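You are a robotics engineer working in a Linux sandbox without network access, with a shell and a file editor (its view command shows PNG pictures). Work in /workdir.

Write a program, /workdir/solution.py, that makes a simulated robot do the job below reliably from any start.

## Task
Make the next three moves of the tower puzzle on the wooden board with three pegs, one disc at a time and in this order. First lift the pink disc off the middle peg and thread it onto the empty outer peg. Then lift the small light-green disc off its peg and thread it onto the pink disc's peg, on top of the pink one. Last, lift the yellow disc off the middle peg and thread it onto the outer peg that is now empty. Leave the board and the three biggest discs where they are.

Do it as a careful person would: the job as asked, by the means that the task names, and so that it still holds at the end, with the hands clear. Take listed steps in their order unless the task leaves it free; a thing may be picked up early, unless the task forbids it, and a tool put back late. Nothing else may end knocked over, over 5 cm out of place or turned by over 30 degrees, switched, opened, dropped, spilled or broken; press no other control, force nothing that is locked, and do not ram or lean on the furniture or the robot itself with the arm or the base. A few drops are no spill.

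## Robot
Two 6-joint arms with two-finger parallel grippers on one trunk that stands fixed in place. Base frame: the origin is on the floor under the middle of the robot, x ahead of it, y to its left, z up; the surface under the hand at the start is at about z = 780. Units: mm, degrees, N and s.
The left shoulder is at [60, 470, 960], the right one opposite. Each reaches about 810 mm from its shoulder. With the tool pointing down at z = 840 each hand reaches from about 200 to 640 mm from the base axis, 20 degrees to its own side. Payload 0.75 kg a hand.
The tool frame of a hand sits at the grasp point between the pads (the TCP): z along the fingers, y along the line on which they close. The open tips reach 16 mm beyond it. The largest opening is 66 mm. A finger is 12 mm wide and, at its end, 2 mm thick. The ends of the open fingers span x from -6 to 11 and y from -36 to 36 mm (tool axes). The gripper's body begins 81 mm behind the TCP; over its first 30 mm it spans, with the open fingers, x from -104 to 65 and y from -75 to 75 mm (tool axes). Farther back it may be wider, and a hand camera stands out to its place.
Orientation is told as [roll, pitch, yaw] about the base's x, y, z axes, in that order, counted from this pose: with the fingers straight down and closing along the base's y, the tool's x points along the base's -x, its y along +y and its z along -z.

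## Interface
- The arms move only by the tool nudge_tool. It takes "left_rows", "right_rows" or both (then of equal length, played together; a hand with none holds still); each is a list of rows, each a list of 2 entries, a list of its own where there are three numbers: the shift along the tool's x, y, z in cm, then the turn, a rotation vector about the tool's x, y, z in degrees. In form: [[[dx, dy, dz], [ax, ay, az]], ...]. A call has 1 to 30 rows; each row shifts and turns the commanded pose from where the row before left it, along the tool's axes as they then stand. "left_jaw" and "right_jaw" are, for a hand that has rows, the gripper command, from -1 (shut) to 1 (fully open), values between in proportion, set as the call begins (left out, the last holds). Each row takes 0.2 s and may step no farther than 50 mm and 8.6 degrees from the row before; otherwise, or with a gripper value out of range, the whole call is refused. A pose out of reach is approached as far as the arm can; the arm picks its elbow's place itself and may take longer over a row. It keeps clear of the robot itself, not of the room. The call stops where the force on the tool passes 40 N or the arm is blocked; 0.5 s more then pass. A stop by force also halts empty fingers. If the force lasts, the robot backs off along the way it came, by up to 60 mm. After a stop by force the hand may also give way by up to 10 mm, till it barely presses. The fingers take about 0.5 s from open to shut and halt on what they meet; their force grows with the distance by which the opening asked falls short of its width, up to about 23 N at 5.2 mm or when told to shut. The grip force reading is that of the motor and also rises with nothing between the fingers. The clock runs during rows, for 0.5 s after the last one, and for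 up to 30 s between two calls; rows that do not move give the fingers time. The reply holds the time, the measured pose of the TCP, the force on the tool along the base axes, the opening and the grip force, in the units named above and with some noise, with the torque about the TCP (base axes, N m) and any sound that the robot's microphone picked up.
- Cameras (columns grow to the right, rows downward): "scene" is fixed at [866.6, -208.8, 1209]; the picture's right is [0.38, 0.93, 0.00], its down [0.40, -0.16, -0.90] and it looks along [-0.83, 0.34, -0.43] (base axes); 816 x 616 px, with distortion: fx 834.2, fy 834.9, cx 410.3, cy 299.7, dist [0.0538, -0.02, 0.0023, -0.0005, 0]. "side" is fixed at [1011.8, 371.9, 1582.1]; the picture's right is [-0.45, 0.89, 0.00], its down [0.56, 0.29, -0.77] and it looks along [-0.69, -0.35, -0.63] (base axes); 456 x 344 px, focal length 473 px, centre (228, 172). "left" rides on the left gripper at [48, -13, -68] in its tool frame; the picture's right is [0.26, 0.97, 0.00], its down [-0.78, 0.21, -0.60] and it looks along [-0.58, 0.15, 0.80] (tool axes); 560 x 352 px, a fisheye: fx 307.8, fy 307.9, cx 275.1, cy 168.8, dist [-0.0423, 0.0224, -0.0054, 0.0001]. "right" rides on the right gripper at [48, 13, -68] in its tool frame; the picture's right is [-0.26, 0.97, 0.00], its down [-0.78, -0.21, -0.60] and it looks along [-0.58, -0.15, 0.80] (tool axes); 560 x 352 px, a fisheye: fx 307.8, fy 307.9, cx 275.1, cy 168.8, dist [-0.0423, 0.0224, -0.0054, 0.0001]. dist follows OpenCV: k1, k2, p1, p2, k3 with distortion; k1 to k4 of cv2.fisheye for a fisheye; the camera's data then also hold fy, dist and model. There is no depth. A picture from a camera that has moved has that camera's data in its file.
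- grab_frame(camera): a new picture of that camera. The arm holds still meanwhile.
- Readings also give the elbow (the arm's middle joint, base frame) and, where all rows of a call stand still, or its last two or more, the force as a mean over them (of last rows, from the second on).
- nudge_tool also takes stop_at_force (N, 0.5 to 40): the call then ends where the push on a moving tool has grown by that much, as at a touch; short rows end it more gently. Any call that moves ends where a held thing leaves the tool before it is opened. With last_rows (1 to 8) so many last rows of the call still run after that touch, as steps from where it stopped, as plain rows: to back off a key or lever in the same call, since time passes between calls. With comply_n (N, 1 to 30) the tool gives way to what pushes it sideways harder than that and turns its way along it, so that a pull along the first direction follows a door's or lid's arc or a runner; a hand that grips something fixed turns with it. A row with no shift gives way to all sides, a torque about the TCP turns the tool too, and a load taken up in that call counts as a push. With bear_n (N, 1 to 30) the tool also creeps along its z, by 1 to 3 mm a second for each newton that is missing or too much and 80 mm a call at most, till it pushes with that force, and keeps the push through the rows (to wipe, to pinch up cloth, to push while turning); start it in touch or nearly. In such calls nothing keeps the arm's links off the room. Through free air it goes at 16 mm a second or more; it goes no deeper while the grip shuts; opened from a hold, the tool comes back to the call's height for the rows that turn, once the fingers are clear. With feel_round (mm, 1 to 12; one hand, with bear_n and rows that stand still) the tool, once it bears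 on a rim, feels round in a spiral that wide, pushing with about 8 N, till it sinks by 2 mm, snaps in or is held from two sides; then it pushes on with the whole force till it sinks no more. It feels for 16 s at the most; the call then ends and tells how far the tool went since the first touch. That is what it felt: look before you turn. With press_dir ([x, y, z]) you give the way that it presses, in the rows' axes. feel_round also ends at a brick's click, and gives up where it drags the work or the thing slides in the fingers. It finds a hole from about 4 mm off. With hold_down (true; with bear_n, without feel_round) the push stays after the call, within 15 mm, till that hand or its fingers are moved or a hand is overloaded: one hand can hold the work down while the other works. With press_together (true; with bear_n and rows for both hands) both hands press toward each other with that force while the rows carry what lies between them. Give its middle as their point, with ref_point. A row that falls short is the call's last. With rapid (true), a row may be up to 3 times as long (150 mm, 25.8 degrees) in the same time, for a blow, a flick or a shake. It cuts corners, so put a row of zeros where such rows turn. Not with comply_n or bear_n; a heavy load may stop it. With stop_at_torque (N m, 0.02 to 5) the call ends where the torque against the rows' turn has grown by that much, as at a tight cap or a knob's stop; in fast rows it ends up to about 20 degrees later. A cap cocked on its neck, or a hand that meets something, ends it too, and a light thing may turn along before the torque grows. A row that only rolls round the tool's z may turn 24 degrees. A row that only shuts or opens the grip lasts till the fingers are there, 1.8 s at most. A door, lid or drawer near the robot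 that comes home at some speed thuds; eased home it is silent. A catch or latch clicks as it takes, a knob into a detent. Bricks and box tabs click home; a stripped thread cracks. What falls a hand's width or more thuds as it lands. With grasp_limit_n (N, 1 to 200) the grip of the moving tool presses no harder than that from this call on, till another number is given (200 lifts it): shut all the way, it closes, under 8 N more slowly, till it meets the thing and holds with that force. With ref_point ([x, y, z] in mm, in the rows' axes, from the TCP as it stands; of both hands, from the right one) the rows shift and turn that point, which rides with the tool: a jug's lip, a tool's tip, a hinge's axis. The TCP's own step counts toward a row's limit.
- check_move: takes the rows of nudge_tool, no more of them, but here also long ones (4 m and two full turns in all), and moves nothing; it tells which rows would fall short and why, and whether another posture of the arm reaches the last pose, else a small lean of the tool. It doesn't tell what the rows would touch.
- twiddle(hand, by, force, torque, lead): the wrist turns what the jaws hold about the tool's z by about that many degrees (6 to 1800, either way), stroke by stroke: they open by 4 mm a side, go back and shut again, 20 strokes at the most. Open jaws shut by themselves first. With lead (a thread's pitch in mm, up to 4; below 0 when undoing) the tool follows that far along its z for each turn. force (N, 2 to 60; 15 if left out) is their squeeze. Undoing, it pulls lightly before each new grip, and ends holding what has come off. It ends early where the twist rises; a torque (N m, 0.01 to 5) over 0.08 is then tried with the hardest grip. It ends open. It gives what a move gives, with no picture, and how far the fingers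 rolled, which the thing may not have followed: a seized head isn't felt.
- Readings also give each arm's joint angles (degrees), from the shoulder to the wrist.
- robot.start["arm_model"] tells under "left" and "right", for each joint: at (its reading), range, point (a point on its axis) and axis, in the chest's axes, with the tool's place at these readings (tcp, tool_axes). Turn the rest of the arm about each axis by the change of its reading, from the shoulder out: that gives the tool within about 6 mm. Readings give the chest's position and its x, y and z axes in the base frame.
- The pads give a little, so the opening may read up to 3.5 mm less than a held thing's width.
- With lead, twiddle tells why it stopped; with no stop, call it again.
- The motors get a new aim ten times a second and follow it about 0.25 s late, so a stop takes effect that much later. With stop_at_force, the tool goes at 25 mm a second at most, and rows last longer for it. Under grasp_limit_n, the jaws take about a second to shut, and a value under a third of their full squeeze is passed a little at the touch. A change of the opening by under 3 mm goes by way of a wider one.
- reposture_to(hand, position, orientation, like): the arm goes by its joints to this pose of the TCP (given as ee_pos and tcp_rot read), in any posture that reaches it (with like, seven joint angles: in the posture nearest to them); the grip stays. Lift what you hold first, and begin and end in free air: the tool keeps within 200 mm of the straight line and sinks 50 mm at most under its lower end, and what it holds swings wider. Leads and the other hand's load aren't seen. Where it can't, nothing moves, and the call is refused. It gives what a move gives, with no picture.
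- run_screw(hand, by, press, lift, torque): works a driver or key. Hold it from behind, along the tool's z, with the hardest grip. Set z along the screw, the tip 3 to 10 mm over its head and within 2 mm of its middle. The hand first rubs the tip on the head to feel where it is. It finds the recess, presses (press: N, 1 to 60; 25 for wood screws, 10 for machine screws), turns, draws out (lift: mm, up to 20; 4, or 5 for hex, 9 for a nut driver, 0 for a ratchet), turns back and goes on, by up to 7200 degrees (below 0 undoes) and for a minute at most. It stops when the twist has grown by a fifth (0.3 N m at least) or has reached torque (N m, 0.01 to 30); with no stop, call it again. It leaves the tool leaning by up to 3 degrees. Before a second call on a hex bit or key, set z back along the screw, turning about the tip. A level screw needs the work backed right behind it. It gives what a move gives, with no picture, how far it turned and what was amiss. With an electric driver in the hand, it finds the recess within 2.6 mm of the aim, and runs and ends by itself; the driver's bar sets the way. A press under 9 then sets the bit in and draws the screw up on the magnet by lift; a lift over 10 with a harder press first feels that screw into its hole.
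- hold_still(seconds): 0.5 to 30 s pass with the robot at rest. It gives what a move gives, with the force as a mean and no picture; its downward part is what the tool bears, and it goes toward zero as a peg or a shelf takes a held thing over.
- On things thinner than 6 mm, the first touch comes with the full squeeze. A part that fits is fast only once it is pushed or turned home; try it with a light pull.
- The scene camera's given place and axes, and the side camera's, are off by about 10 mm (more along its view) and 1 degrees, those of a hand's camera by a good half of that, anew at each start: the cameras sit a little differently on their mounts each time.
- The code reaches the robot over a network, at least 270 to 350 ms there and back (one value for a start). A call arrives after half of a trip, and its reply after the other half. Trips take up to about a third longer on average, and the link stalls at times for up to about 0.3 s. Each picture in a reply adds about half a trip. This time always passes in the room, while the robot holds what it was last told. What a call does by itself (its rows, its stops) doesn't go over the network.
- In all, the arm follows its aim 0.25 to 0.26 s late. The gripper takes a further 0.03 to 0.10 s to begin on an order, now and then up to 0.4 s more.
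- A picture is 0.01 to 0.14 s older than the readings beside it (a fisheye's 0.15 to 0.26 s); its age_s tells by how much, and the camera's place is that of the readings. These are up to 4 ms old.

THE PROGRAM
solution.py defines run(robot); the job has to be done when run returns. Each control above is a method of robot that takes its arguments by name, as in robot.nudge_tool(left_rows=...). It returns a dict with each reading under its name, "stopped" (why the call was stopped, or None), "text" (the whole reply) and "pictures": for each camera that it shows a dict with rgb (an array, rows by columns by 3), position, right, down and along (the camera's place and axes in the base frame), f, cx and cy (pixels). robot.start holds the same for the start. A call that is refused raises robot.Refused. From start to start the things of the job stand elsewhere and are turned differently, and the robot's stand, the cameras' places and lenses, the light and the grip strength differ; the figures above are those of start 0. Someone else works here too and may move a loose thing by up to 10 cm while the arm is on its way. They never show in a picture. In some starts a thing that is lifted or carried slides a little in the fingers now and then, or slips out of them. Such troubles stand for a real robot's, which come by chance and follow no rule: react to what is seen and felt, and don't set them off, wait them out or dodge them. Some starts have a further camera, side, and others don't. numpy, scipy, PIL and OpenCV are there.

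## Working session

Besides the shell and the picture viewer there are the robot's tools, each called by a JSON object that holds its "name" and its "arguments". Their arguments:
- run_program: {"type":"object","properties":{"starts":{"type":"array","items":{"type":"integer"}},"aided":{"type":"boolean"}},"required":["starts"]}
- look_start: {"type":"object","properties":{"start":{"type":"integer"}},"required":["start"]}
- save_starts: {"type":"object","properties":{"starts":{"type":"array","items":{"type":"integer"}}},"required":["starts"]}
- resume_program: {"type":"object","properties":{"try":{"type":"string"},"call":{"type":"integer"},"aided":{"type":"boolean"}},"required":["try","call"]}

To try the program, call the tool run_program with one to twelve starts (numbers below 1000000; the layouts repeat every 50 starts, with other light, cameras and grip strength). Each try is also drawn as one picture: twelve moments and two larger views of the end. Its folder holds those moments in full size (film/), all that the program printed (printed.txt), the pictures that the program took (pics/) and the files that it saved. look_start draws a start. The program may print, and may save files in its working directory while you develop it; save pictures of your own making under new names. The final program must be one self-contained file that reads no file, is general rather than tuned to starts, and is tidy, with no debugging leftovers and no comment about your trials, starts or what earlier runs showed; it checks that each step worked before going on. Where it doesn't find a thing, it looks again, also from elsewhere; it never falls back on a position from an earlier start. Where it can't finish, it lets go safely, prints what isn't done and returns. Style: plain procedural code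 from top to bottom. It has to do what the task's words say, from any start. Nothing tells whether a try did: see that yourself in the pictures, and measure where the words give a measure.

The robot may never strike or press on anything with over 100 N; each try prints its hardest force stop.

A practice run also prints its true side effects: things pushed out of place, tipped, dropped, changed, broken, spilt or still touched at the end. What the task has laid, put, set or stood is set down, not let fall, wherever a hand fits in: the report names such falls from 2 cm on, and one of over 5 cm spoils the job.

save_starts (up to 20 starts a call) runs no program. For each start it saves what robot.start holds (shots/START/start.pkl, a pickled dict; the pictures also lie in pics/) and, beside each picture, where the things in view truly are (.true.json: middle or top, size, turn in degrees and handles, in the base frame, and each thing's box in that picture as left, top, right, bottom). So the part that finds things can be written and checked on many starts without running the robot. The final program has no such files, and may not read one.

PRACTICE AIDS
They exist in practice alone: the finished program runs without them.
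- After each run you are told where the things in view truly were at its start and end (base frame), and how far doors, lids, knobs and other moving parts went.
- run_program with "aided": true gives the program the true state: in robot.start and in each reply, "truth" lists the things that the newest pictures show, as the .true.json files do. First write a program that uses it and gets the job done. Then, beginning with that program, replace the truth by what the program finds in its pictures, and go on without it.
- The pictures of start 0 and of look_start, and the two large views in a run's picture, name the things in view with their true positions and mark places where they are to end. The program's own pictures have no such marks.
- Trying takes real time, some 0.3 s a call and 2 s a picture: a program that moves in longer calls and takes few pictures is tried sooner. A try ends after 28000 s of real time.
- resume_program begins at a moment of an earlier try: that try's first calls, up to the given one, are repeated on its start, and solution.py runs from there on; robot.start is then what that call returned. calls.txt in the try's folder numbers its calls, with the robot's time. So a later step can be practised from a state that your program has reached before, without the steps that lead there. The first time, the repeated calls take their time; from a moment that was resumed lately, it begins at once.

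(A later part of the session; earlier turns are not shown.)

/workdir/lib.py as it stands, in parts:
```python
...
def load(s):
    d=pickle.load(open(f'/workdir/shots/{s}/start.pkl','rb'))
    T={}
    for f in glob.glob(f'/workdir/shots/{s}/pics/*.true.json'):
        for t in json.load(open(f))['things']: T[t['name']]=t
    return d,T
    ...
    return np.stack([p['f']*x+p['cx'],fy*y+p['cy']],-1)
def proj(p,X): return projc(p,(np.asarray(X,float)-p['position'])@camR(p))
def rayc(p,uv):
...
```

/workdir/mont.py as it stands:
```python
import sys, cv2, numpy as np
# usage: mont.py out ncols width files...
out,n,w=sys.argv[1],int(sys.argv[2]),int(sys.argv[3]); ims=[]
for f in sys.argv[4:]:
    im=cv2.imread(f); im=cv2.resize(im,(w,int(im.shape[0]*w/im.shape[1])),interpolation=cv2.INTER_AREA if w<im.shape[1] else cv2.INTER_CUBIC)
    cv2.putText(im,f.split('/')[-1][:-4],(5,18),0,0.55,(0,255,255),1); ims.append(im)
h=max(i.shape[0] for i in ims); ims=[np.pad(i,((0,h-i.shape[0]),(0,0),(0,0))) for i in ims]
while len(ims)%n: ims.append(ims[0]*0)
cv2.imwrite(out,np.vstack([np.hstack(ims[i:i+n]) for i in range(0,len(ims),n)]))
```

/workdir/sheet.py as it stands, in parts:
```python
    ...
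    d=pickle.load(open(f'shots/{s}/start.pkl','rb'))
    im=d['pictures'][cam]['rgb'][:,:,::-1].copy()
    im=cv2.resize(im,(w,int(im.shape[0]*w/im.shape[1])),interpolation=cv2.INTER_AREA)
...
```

View /workdir/dbg/z.png

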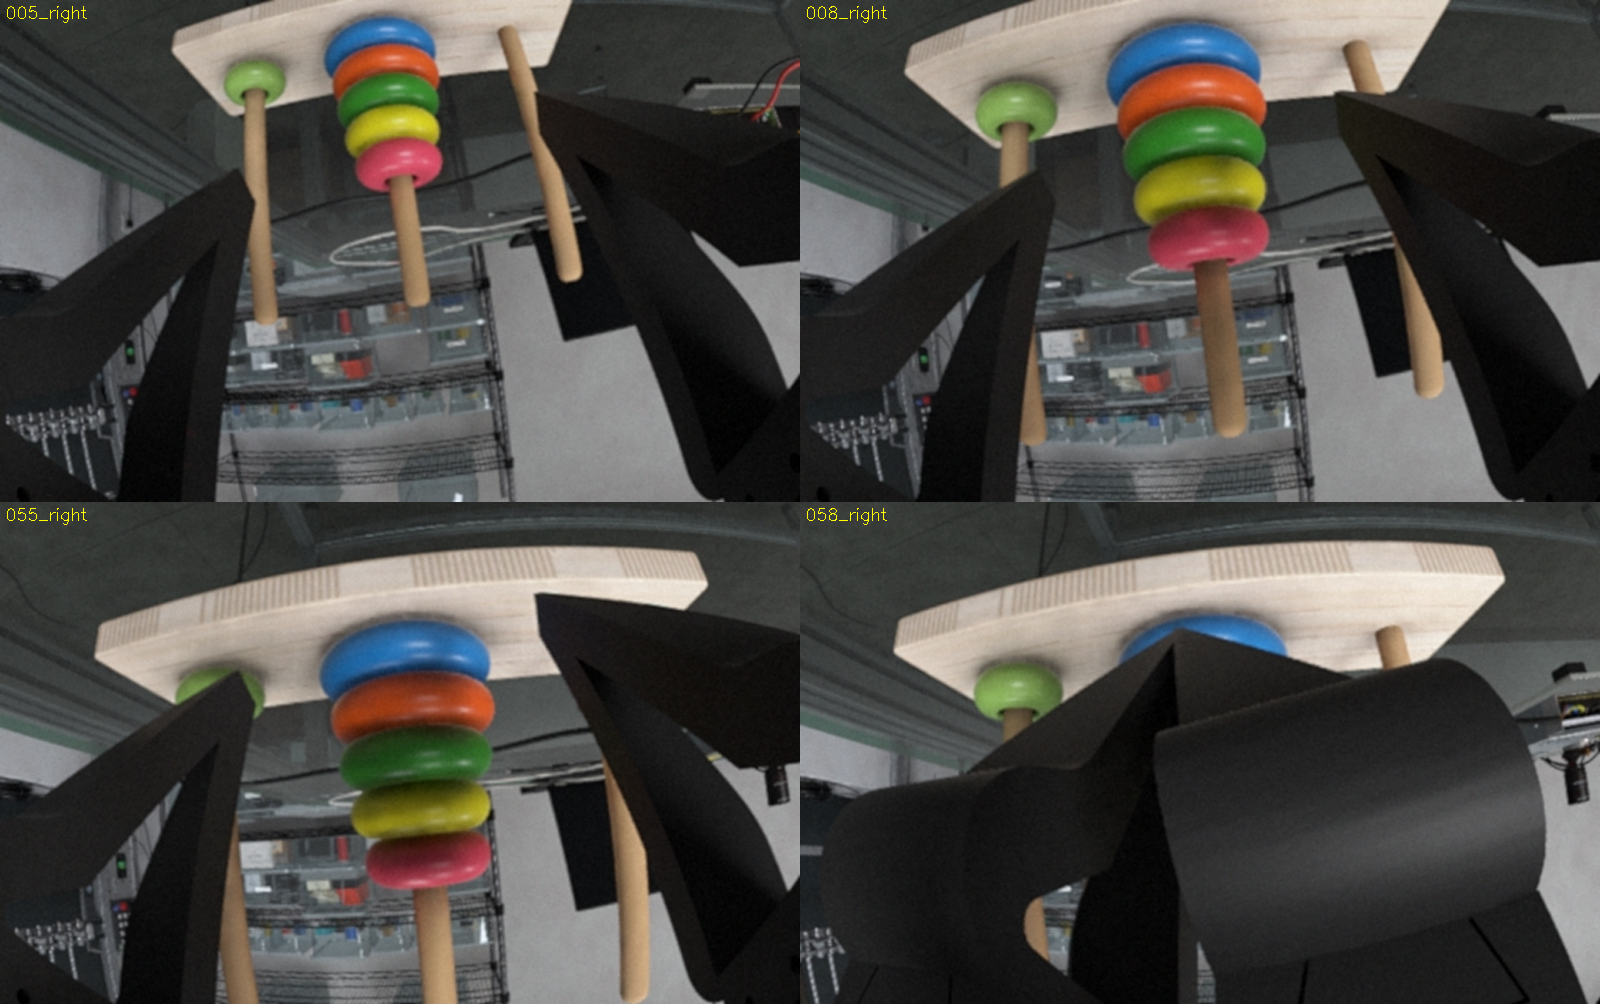

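```bash
cd /workdir; cat > kin.py <<'E'
import numpy as np
from scipy.spatial.transform import Rotation as Rot
R0=np.diag([-1.,1,-1]); J6=[0,1,3,4,5,6]
def rmat(rpy): return Rot.from_euler('xyz',rpy,degrees=True).as_matrix()@R0
def rotv(v):
    t=np.linalg.norm(v)
    if t<1e-12: return np.eye(3)
    k=np.asarray(v)/t; K=np.array([[0,-k[2],k[1]],[k[2],0,-k[0]],[-k[1],k[0],0]])
    return np.eye(3)+np.sin(t)*K+(1-np.cos(t))*K@K
def logr(R): return Rot.from_matrix(R).as_rotvec()
def mk(st,h):
    m=st['arm_model'][h]; ax=np.array(m['axis'])[J6]; ax/=np.linalg.norm(ax,axis=1)[:,None]
    u,_,v=np.linalg.svd(np.array(m['tool_axes']).T)
    c=np.array([0,0,960.])
    return dict(at=np.array(m['at'])[J6],pt=np.array(m['point'])[J6]+c,ax=ax,tcp=np.array(m['tcp'])+c,R=u@v,rng=np.array(m['range'])[J6])
def fk(m,q):
    R=np.eye(3); t=np.zeros(3); A=[];P=[]
    for a,p,d in zip(m['ax'],m['pt'],np.radians(q-m['at'])):
        A.append(R@a); P.append(R@p+t)
        Ri=rotv(a*d); t=t+R@(p-Ri@p); R=R@Ri
    x=R@m['tcp']+t; A=np.array(A); P=np.array(P)
    J=np.vstack([np.cross(A,x-P).T,A.T])*np.pi/180
    return x,R@m['R'],J,P
def ik(m,p,R,q,it=30):
    q=np.array(q,float)
    for _ in range(it):
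        x,Rc,J,_=fk(m,q); e=np.r_[p-x,200*logr(R@Rc.T)]
        if np.abs(e).max()<1e-3: break
        J=J.copy(); J[3:]*=200
        d=np.linalg.solve(J.T@J+1e-3*np.eye(6),J.T@e); d*=min(1,15/np.abs(d).max())
        q=np.clip(q+d,m['rng'][:,0],m['rng'][:,1])
    return q,np.abs(e).max()
E
python3 - <<'E'
from kin import *; from lib import *
np.set_printoptions(precision=2,suppress=True,linewidth=200)
d,T=load(0); L=pickle.load(open('runs/004_start0/log.pkl','rb'))
m=mk(d,'right'); last=None
for h,p,R,r in L[1:]:
    q=np.array(r['right_joint angles'])[J6]
    x,Rc,J,_=fk(m,q)
    qm,_=ik(m,np.array(r['right_ee_pos']),rmat(r['right_tcp_rot']),q)
    qc,_=ik(m,p,R,q)
    print(p,'fkerr',np.round(x-r['right_ee_pos'],1),'dq',qm-(last if last is not None else qm),'q-qc',qm-qc); last=qm
print(J[:3], np.degrees(J[3:]))
E
```

```text
[ 311.   12. 1000.] fkerr [ 0.5 -0.2  0. ] dq [0. 0. 0. 0. 0. 0.] q-qc [ 0.02 -0.48  0.5  -0.22  0.07  0.08]
[311.  12. 900.] fkerr [0.4 0.1 0.6] dq [ -0.     5.6    9.15  -3.93 -11.41  11.41] q-qc [ 0.02 -0.48 -0.52 -0.14  0.41  0.21]
[361.  12. 860.] fkerr [-0.2  0.  -0.3] dq [-5.24  6.23 -2.42 -1.34 -5.39 -1.46] q-qc [ 0.2  -0.44  0.12  0.06  0.72  0.24]
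[361.  12. 860.] fkerr [0.7 0.1 0. ] dq [-0.05  0.06 -0.11  0.01 -0.09 -0.07] q-qc [ 0.16 -0.39  0.01  0.07  0.62  0.16]
[361.  12. 862.] fkerr [ 0.6 -0.1 -0.1] dq [-0.01 -0.01 -0.01  0.   -0.06 -0.09] q-qc [ 0.15 -0.21  0.08 -0.04  0.38  0.29]
[361.  12. 864.] fkerr [0.5 0.3 0.4] dq [-0.02  0.03 -0.07  0.02  0.03 -0.28] q-qc [ 0.13 -0.    0.09 -0.14  0.23  0.23]
[361.  12. 866.] fkerr [ 0.3 -0.5 -0. ] dq [ 0.    0.01 -0.05 -0.1   0.04 -0.2 ] q-qc [ 0.13  0.19  0.12 -0.35  0.09  0.24]
[361.  12. 868.] fkerr [ 0.2 -0.2  0.2] dq [-0.02  0.04 -0.16  0.18  0.3  -0.26] q-qc [ 0.12  0.4   0.05 -0.28  0.2   0.21]
[361.  12. 870.] fkerr [ 0.1 -0.1  0.3] dq [-0.01 -0.01 -0.02  0.01  0.02 -0.03] q-qc [ 0.11  0.57  0.11 -0.39  0.03  0.39]
[361.  12. 875.] fkerr [-0.1  0.2  0.1] dq [-0.01  0.02 -0.18  0.32  0.58 -0.66] q-qc [ 0.1   1.02  0.16 -0.35  0.14  0.28]
[361.  12. 880.] fkerr [-0.1  0.  -0.5] dq [-0.01 -0.06 -0.22  0.35  0.5  -0.59] q-qc [ 0.09  1.39  0.19 -0.28  0.16  0.24]
[361.  12. 890.] fkerr [0.1 0.2 0.7] dq [ 0.   -0.22 -0.52  0.52  0.91 -1.1 ] q-qc [ 0.09  1.99  0.22 -0.31  0.08  0.24]
[361.  12. 900.] fkerr [-0.1  0.1 -0.2] dq [-0.01 -0.82 -0.54  0.52  1.03 -1.  ] q-qc [ 0.08  1.95  0.31 -0.32  0.1   0.35]
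[361.  12. 920.] fkerr [-0.1  0.2  0.5] dq [ 0.   -1.48 -1.37  0.9   1.98 -2.14] q-qc [ 0.08  1.89  0.41 -0.44 -0.05  0.42]
[361.  12. 940.] fkerr [-0.3  0.3 -0.5] dq [-0.02 -1.47 -1.57  0.97  2.17 -2.36] q-qc [ 0.06  1.65  0.63 -0.42 -0.13  0.29]
[361.  12. 950.] fkerr [-0.1  0.3  0.2] dq [ 0.02 -0.3  -1.26  0.44  1.31 -0.95] q-qc [ 0.08  1.89  0.39 -0.43  0.01  0.46]
[361.  12. 948.] fkerr [-0.3  0.2  0.1] dq [-0.01 -0.01 -0.09  0.03  0.03 -0.  ] q-qc [ 0.07  1.78  0.09 -0.3   0.27  0.23]
[361.  12. 946.] fkerr [-0.4  0.2  0.7] dq [-0.01 -0.03 -0.03  0.04 -0.1   0.02] q-qc [ 0.06  1.64 -0.14 -0.18  0.41  0.02]
[361.  12. 944.] fkerr [-0.4  0.4  0.2] dq [-0.02 -0.04 -0.03  0.05 -0.13  0.08] q-qc [ 0.05  1.49 -0.37 -0.05  0.52 -0.12]
[361.  12. 942.] fkerr [0.  0.3 0.1] dq [ 0.04 -0.01 -0.01 -0.06 -0.25  0.43] q-qc [ 0.09  1.37 -0.58 -0.02  0.5   0.09]
[361.  12. 940.] fkerr [-0.1  0.  -0.4] dq [ 0.02  0.01  0.01 -0.09 -0.25  0.15] q-qc [ 0.11  1.28 -0.77 -0.02  0.48  0.01]
[361.  12. 930.] fkerr [-0.2  0.3 -0.4] dq [-0.05 -0.11  0.96 -0.42 -1.16  1.03] q-qc [ 0.06  0.57 -0.74  0.02  0.46 -0.07]
[361.  12. 920.] fkerr [-0.2  0.3 -0.1] dq [-0.    0.02  0.74 -0.42 -1.15  1.02] q-qc [ 0.05 -0.05 -0.86  0.09  0.42 -0.17]
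[361.  12. 900.] fkerr [-0.2  0.3  0.6] dq [ 0.01  1.16  1.34 -0.97 -1.94  2.19] q-qc [ 0.06 -0.32 -0.99  0.14  0.6  -0.2 ]
[361.  12. 860.] fkerr [-0.   0.2 -0.1] dq [ 0.02  3.06  2.53 -2.36 -4.02  4.65] q-qc [ 0.08 -0.63 -0.52  0.01  0.46  0.05]
[361.  12. 840.] fkerr [-0.2  0.6  0.5] dq [-0.01  2.01  0.51 -1.15 -1.65  2.15] q-qc [ 0.07 -0.54 -0.61  0.04  0.56  0.01]
[361.  13. 840.] fkerr [-0.3  0.2  0.3] dq [ 0.02  0.19  0.13 -0.14 -0.1   0.05] q-qc [ 0.05 -0.53 -0.14 -0.18  0.32  0.18]
[361.  14. 840.] fkerr [-0.5 -0.1 -0. ] dq [-0.03  0.22 -0.13  0.09  0.05 -0.09] q-qc [-0.02 -0.48  0.06 -0.17  0.23  0.21]
[361.  15. 840.] fkerr [-0.5 -0.1 -0.4] dq [ 0.01  0.26 -0.08 -0.07  0.02  0.09] q-qc [-0.04 -0.39  0.32 -0.32  0.11  0.41]
[361.  16. 840.] fkerr [-0.3  0.4 -0.3] dq [ 0.01  0.12 -0.35 -0.01  0.17 -0.12] q-qc [-0.07 -0.44  0.32 -0.42  0.14  0.41]
[361.  17. 840.] fkerr [-0.3 -0.1 -0.2] dq [-0.01  0.28 -0.46  0.08  0.12 -0.16] q-qc [-0.11 -0.34  0.2  -0.41  0.11  0.36]
[361.  18. 840.] fkerr [-0.2  0.2  0.4] dq [-0.02  0.02 -0.15  0.18  0.07 -0.19] q-qc [-0.17 -0.49  0.4  -0.32  0.04  0.29]
[361.  20. 840.] fkerr [-0.1  0.6  0.1] dq [ 0.1   0.32 -0.71  0.19  0.33 -0.26] q-qc [-0.14 -0.53  0.38 -0.29  0.09  0.26]
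[361.  22. 840.] fkerr [ 0.5 -0.2  0. ] dq [ 0.1   0.45 -0.9   0.21  0.34 -0.24] q-qc [-0.12 -0.44  0.18 -0.24  0.15  0.27]
[361.  20. 840.] fkerr [ 0.7 -0.3  0.6] dq [ 0.01  0.05 -0.11  0.02  0.04 -0.04] q-qc [-0.04 -0.02 -0.62 -0.06  0.47 -0.01]
[361.  18. 840.] fkerr [ 0.5 -0.1  0.6] dq [-0.01 -0.04  0.63 -0.15 -0.39  0.36] q-qc [ 0.03  0.29 -0.68 -0.05  0.36  0.11]
[361.  16. 840.] fkerr [ 0.3 -0.6  0.1] dq [-0.02  0.02  0.53  0.   -0.17  0.01] q-qc [ 0.08  0.66 -0.84  0.12  0.47 -0.11]
[361.  14. 840.] fkerr [ 0.3 -0.3  0.2] dq [-0.01 -0.01  0.73 -0.2  -0.27  0.24] q-qc [ 0.15  1.   -0.78  0.09  0.48 -0.11]
[361.  12. 840.] fkerr [ 0.1 -0.3 -0.1] dq [-0.09 -0.05  0.58 -0.25 -0.25  0.23] q-qc [ 0.13  1.29 -0.87  0.    0.5  -0.11]
[361.  10. 840.] fkerr [ 0.2 -0.1  0. ] dq [-0.01  0.04  0.81 -0.14 -0.26  0.27] q-qc [ 0.19  1.67 -0.73  0.03  0.5  -0.07]
[361.   8. 840.] fkerr [0.2 0.2 0.1] dq [-0.1  -0.02  0.38 -0.17 -0.21  0.24] q-qc [ 0.17  1.99 -1.01  0.03  0.56 -0.06]
[361.  12. 840.] fkerr [-0.3  0.1 -0. ] dq [-0.07 -0.1  -0.25  0.27  0.12 -0.49] q-qc [-0.05  1.2   0.07 -0.03  0.15 -0.1 ]
[[-8.35 -0.78 -1.79 -2.22  0.26  0.  ]
 [ 5.24 -2.17 -5.   -0.33 -3.46 -0.  ]
 [ 0.   -9.63 -5.22 -1.83  0.31  0.  ]] [[ 0.   -0.94 -0.94  0.29 -0.77  0.64]
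 [ 0.    0.34  0.34  0.81 -0.11 -0.02]
 [ 1.    0.   -0.   -0.5  -0.63 -0.77]]
```

```bash
cd /workdir; python3 - <<'E'
from kin import *; from lib import *
ims=[]
for s,h in [(12,'left'),(30,'left'),(39,'left'),(24,'left'),(14,'right'),(2,'left')]:
    d,T=load(s); p=d['pictures']['scene']; im=p['rgb'][:,:,::-1].copy()
    im=np.clip(255*(im/255.)**0.55,0,255).astype(np.uint8)
    x=np.array(d[h+'_ee_pos']); R=rmat(d[h+'_tcp_rot'])
    c=proj(p,x+R@[0,0,-70]); dist=np.linalg.norm(x-p['position']); r=130*p['f']/dist; k=270/r
    M=np.array([[k,0,270-k*c[0]],[0,k,270-k*c[1]]]); im=cv2.warpAffine(im,M,(540,540),flags=cv2.INTER_CUBIC)
    def ln(a,b,col):
        u=proj(p,x+np.array([a,b],float)@R.T)@M[:,:2].T+M[:,2]; cv2.line(im,tuple(u[0].astype(int).tolist()),tuple(u[1].astype(int).tolist()),col,1)
    for (x0,x1,col) in [(-104,65,(0,255,255)),(-35,35,(0,0,255))]:
        ln([x0,-75,-81],[x1,-75,-81],col);ln([x0,75,-81],[x1,75,-81],col);ln([x0,-75,-81],[x0,75,-81],col);ln([x1,-75,-81],[x1,75,-81],col)
    for y in(-33,33): ln([-6,y,16],[6,y,16],(0,255,0))
    cv2.putText(im,str(s),(5,20),0,.7,(0,255,255),2); ims.append(im)
cv2.imwrite('/workdir/dbg/z.png',np.vstack([np.hstack(ims[:3]),np.hstack(ims[3:])]))
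E
```

```text
(no output)
```

View /workdir/dbg/z.png

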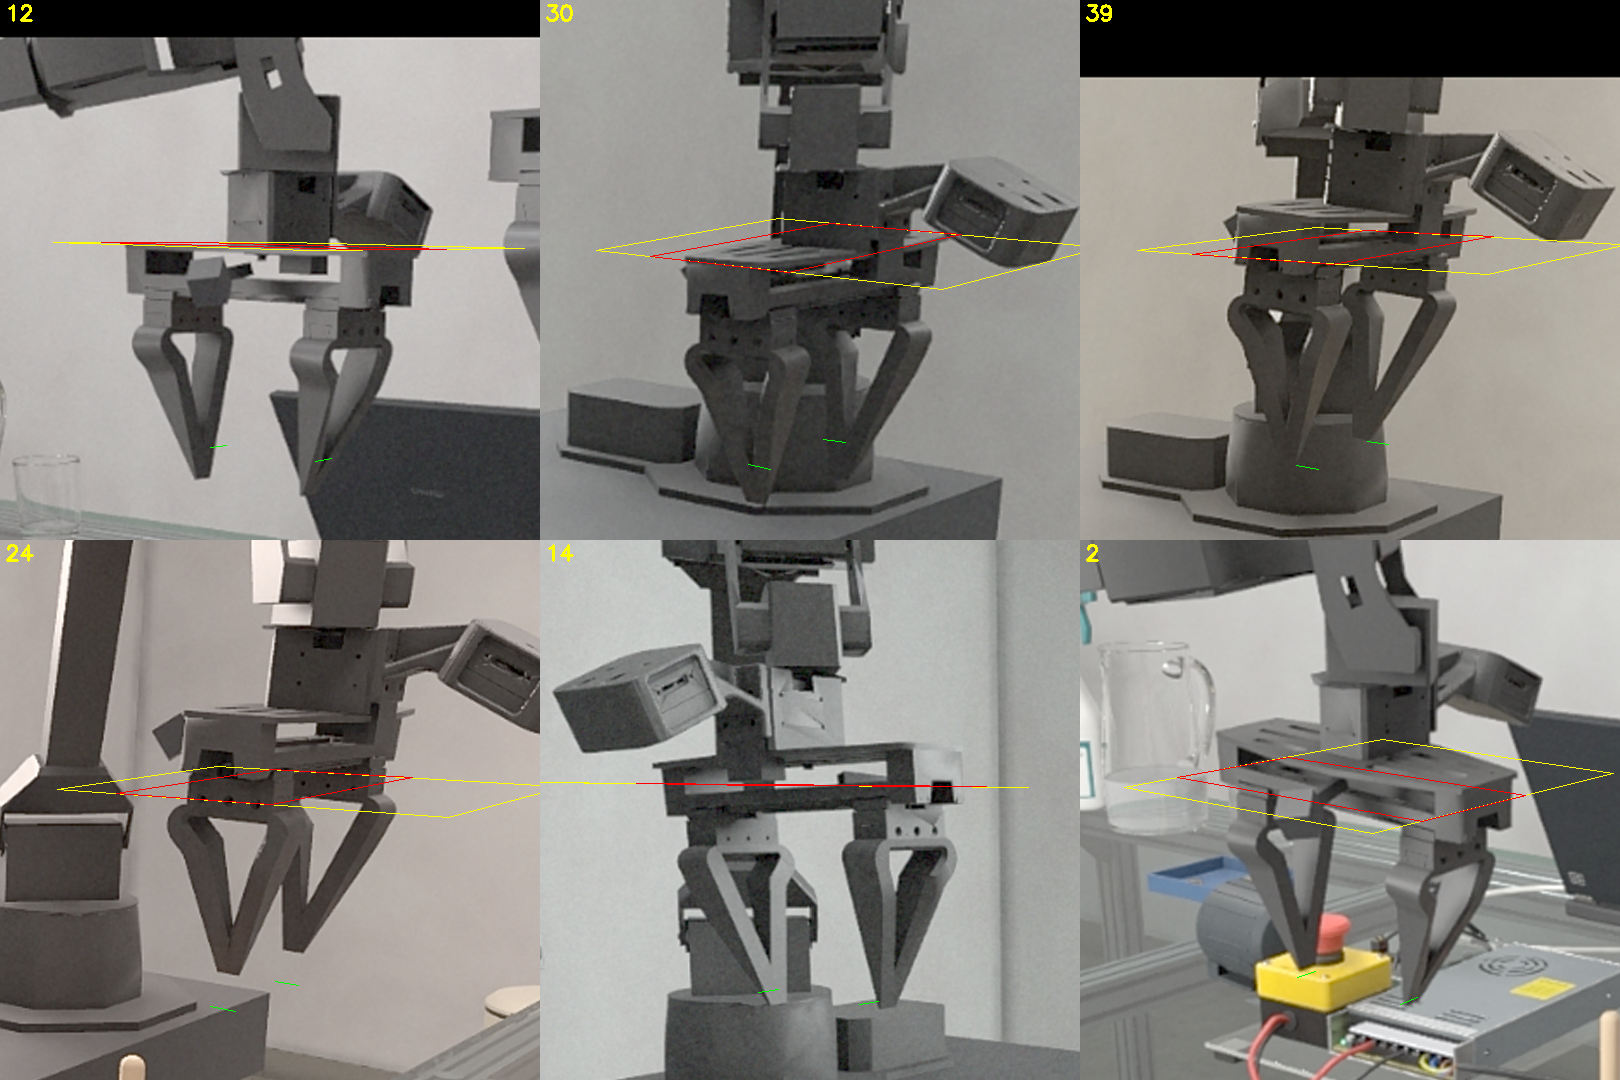

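```bash
cd /workdir
python3 - <<'E'
import cv2, numpy as np
im=cv2.imread('/workdir/runs/004_start0/pics/055_right.png')
a=cv2.resize(im[60:300,200:380],None,fx=4,fy=4,interpolation=cv2.INTER_CUBIC)
im=cv2.imread('/workdir/runs/004_start0/pics/008_right.png')
b=cv2.resize(im[40:160,110:200],None,fx=4,fy=4,interpolation=cv2.INTER_CUBIC)
c=cv2.resize(im[200:320,250:340],None,fx=4,fy=4,interpolation=cv2.INTER_CUBIC)
d=cv2.resize(im[20:140,350:440],None,fx=4,fy=4,interpolation=cv2.INTER_CUBIC)
e=cv2.resize(im[180:300,390:480],None,fx=4,fy=4,interpolation=cv2.INTER_CUBIC)
cv2.imwrite('/workdir/dbg/z.png',np.hstack([a,np.vstack([b,c]),np.vstack([d,e])]))
E
```

```text
(no output)
```

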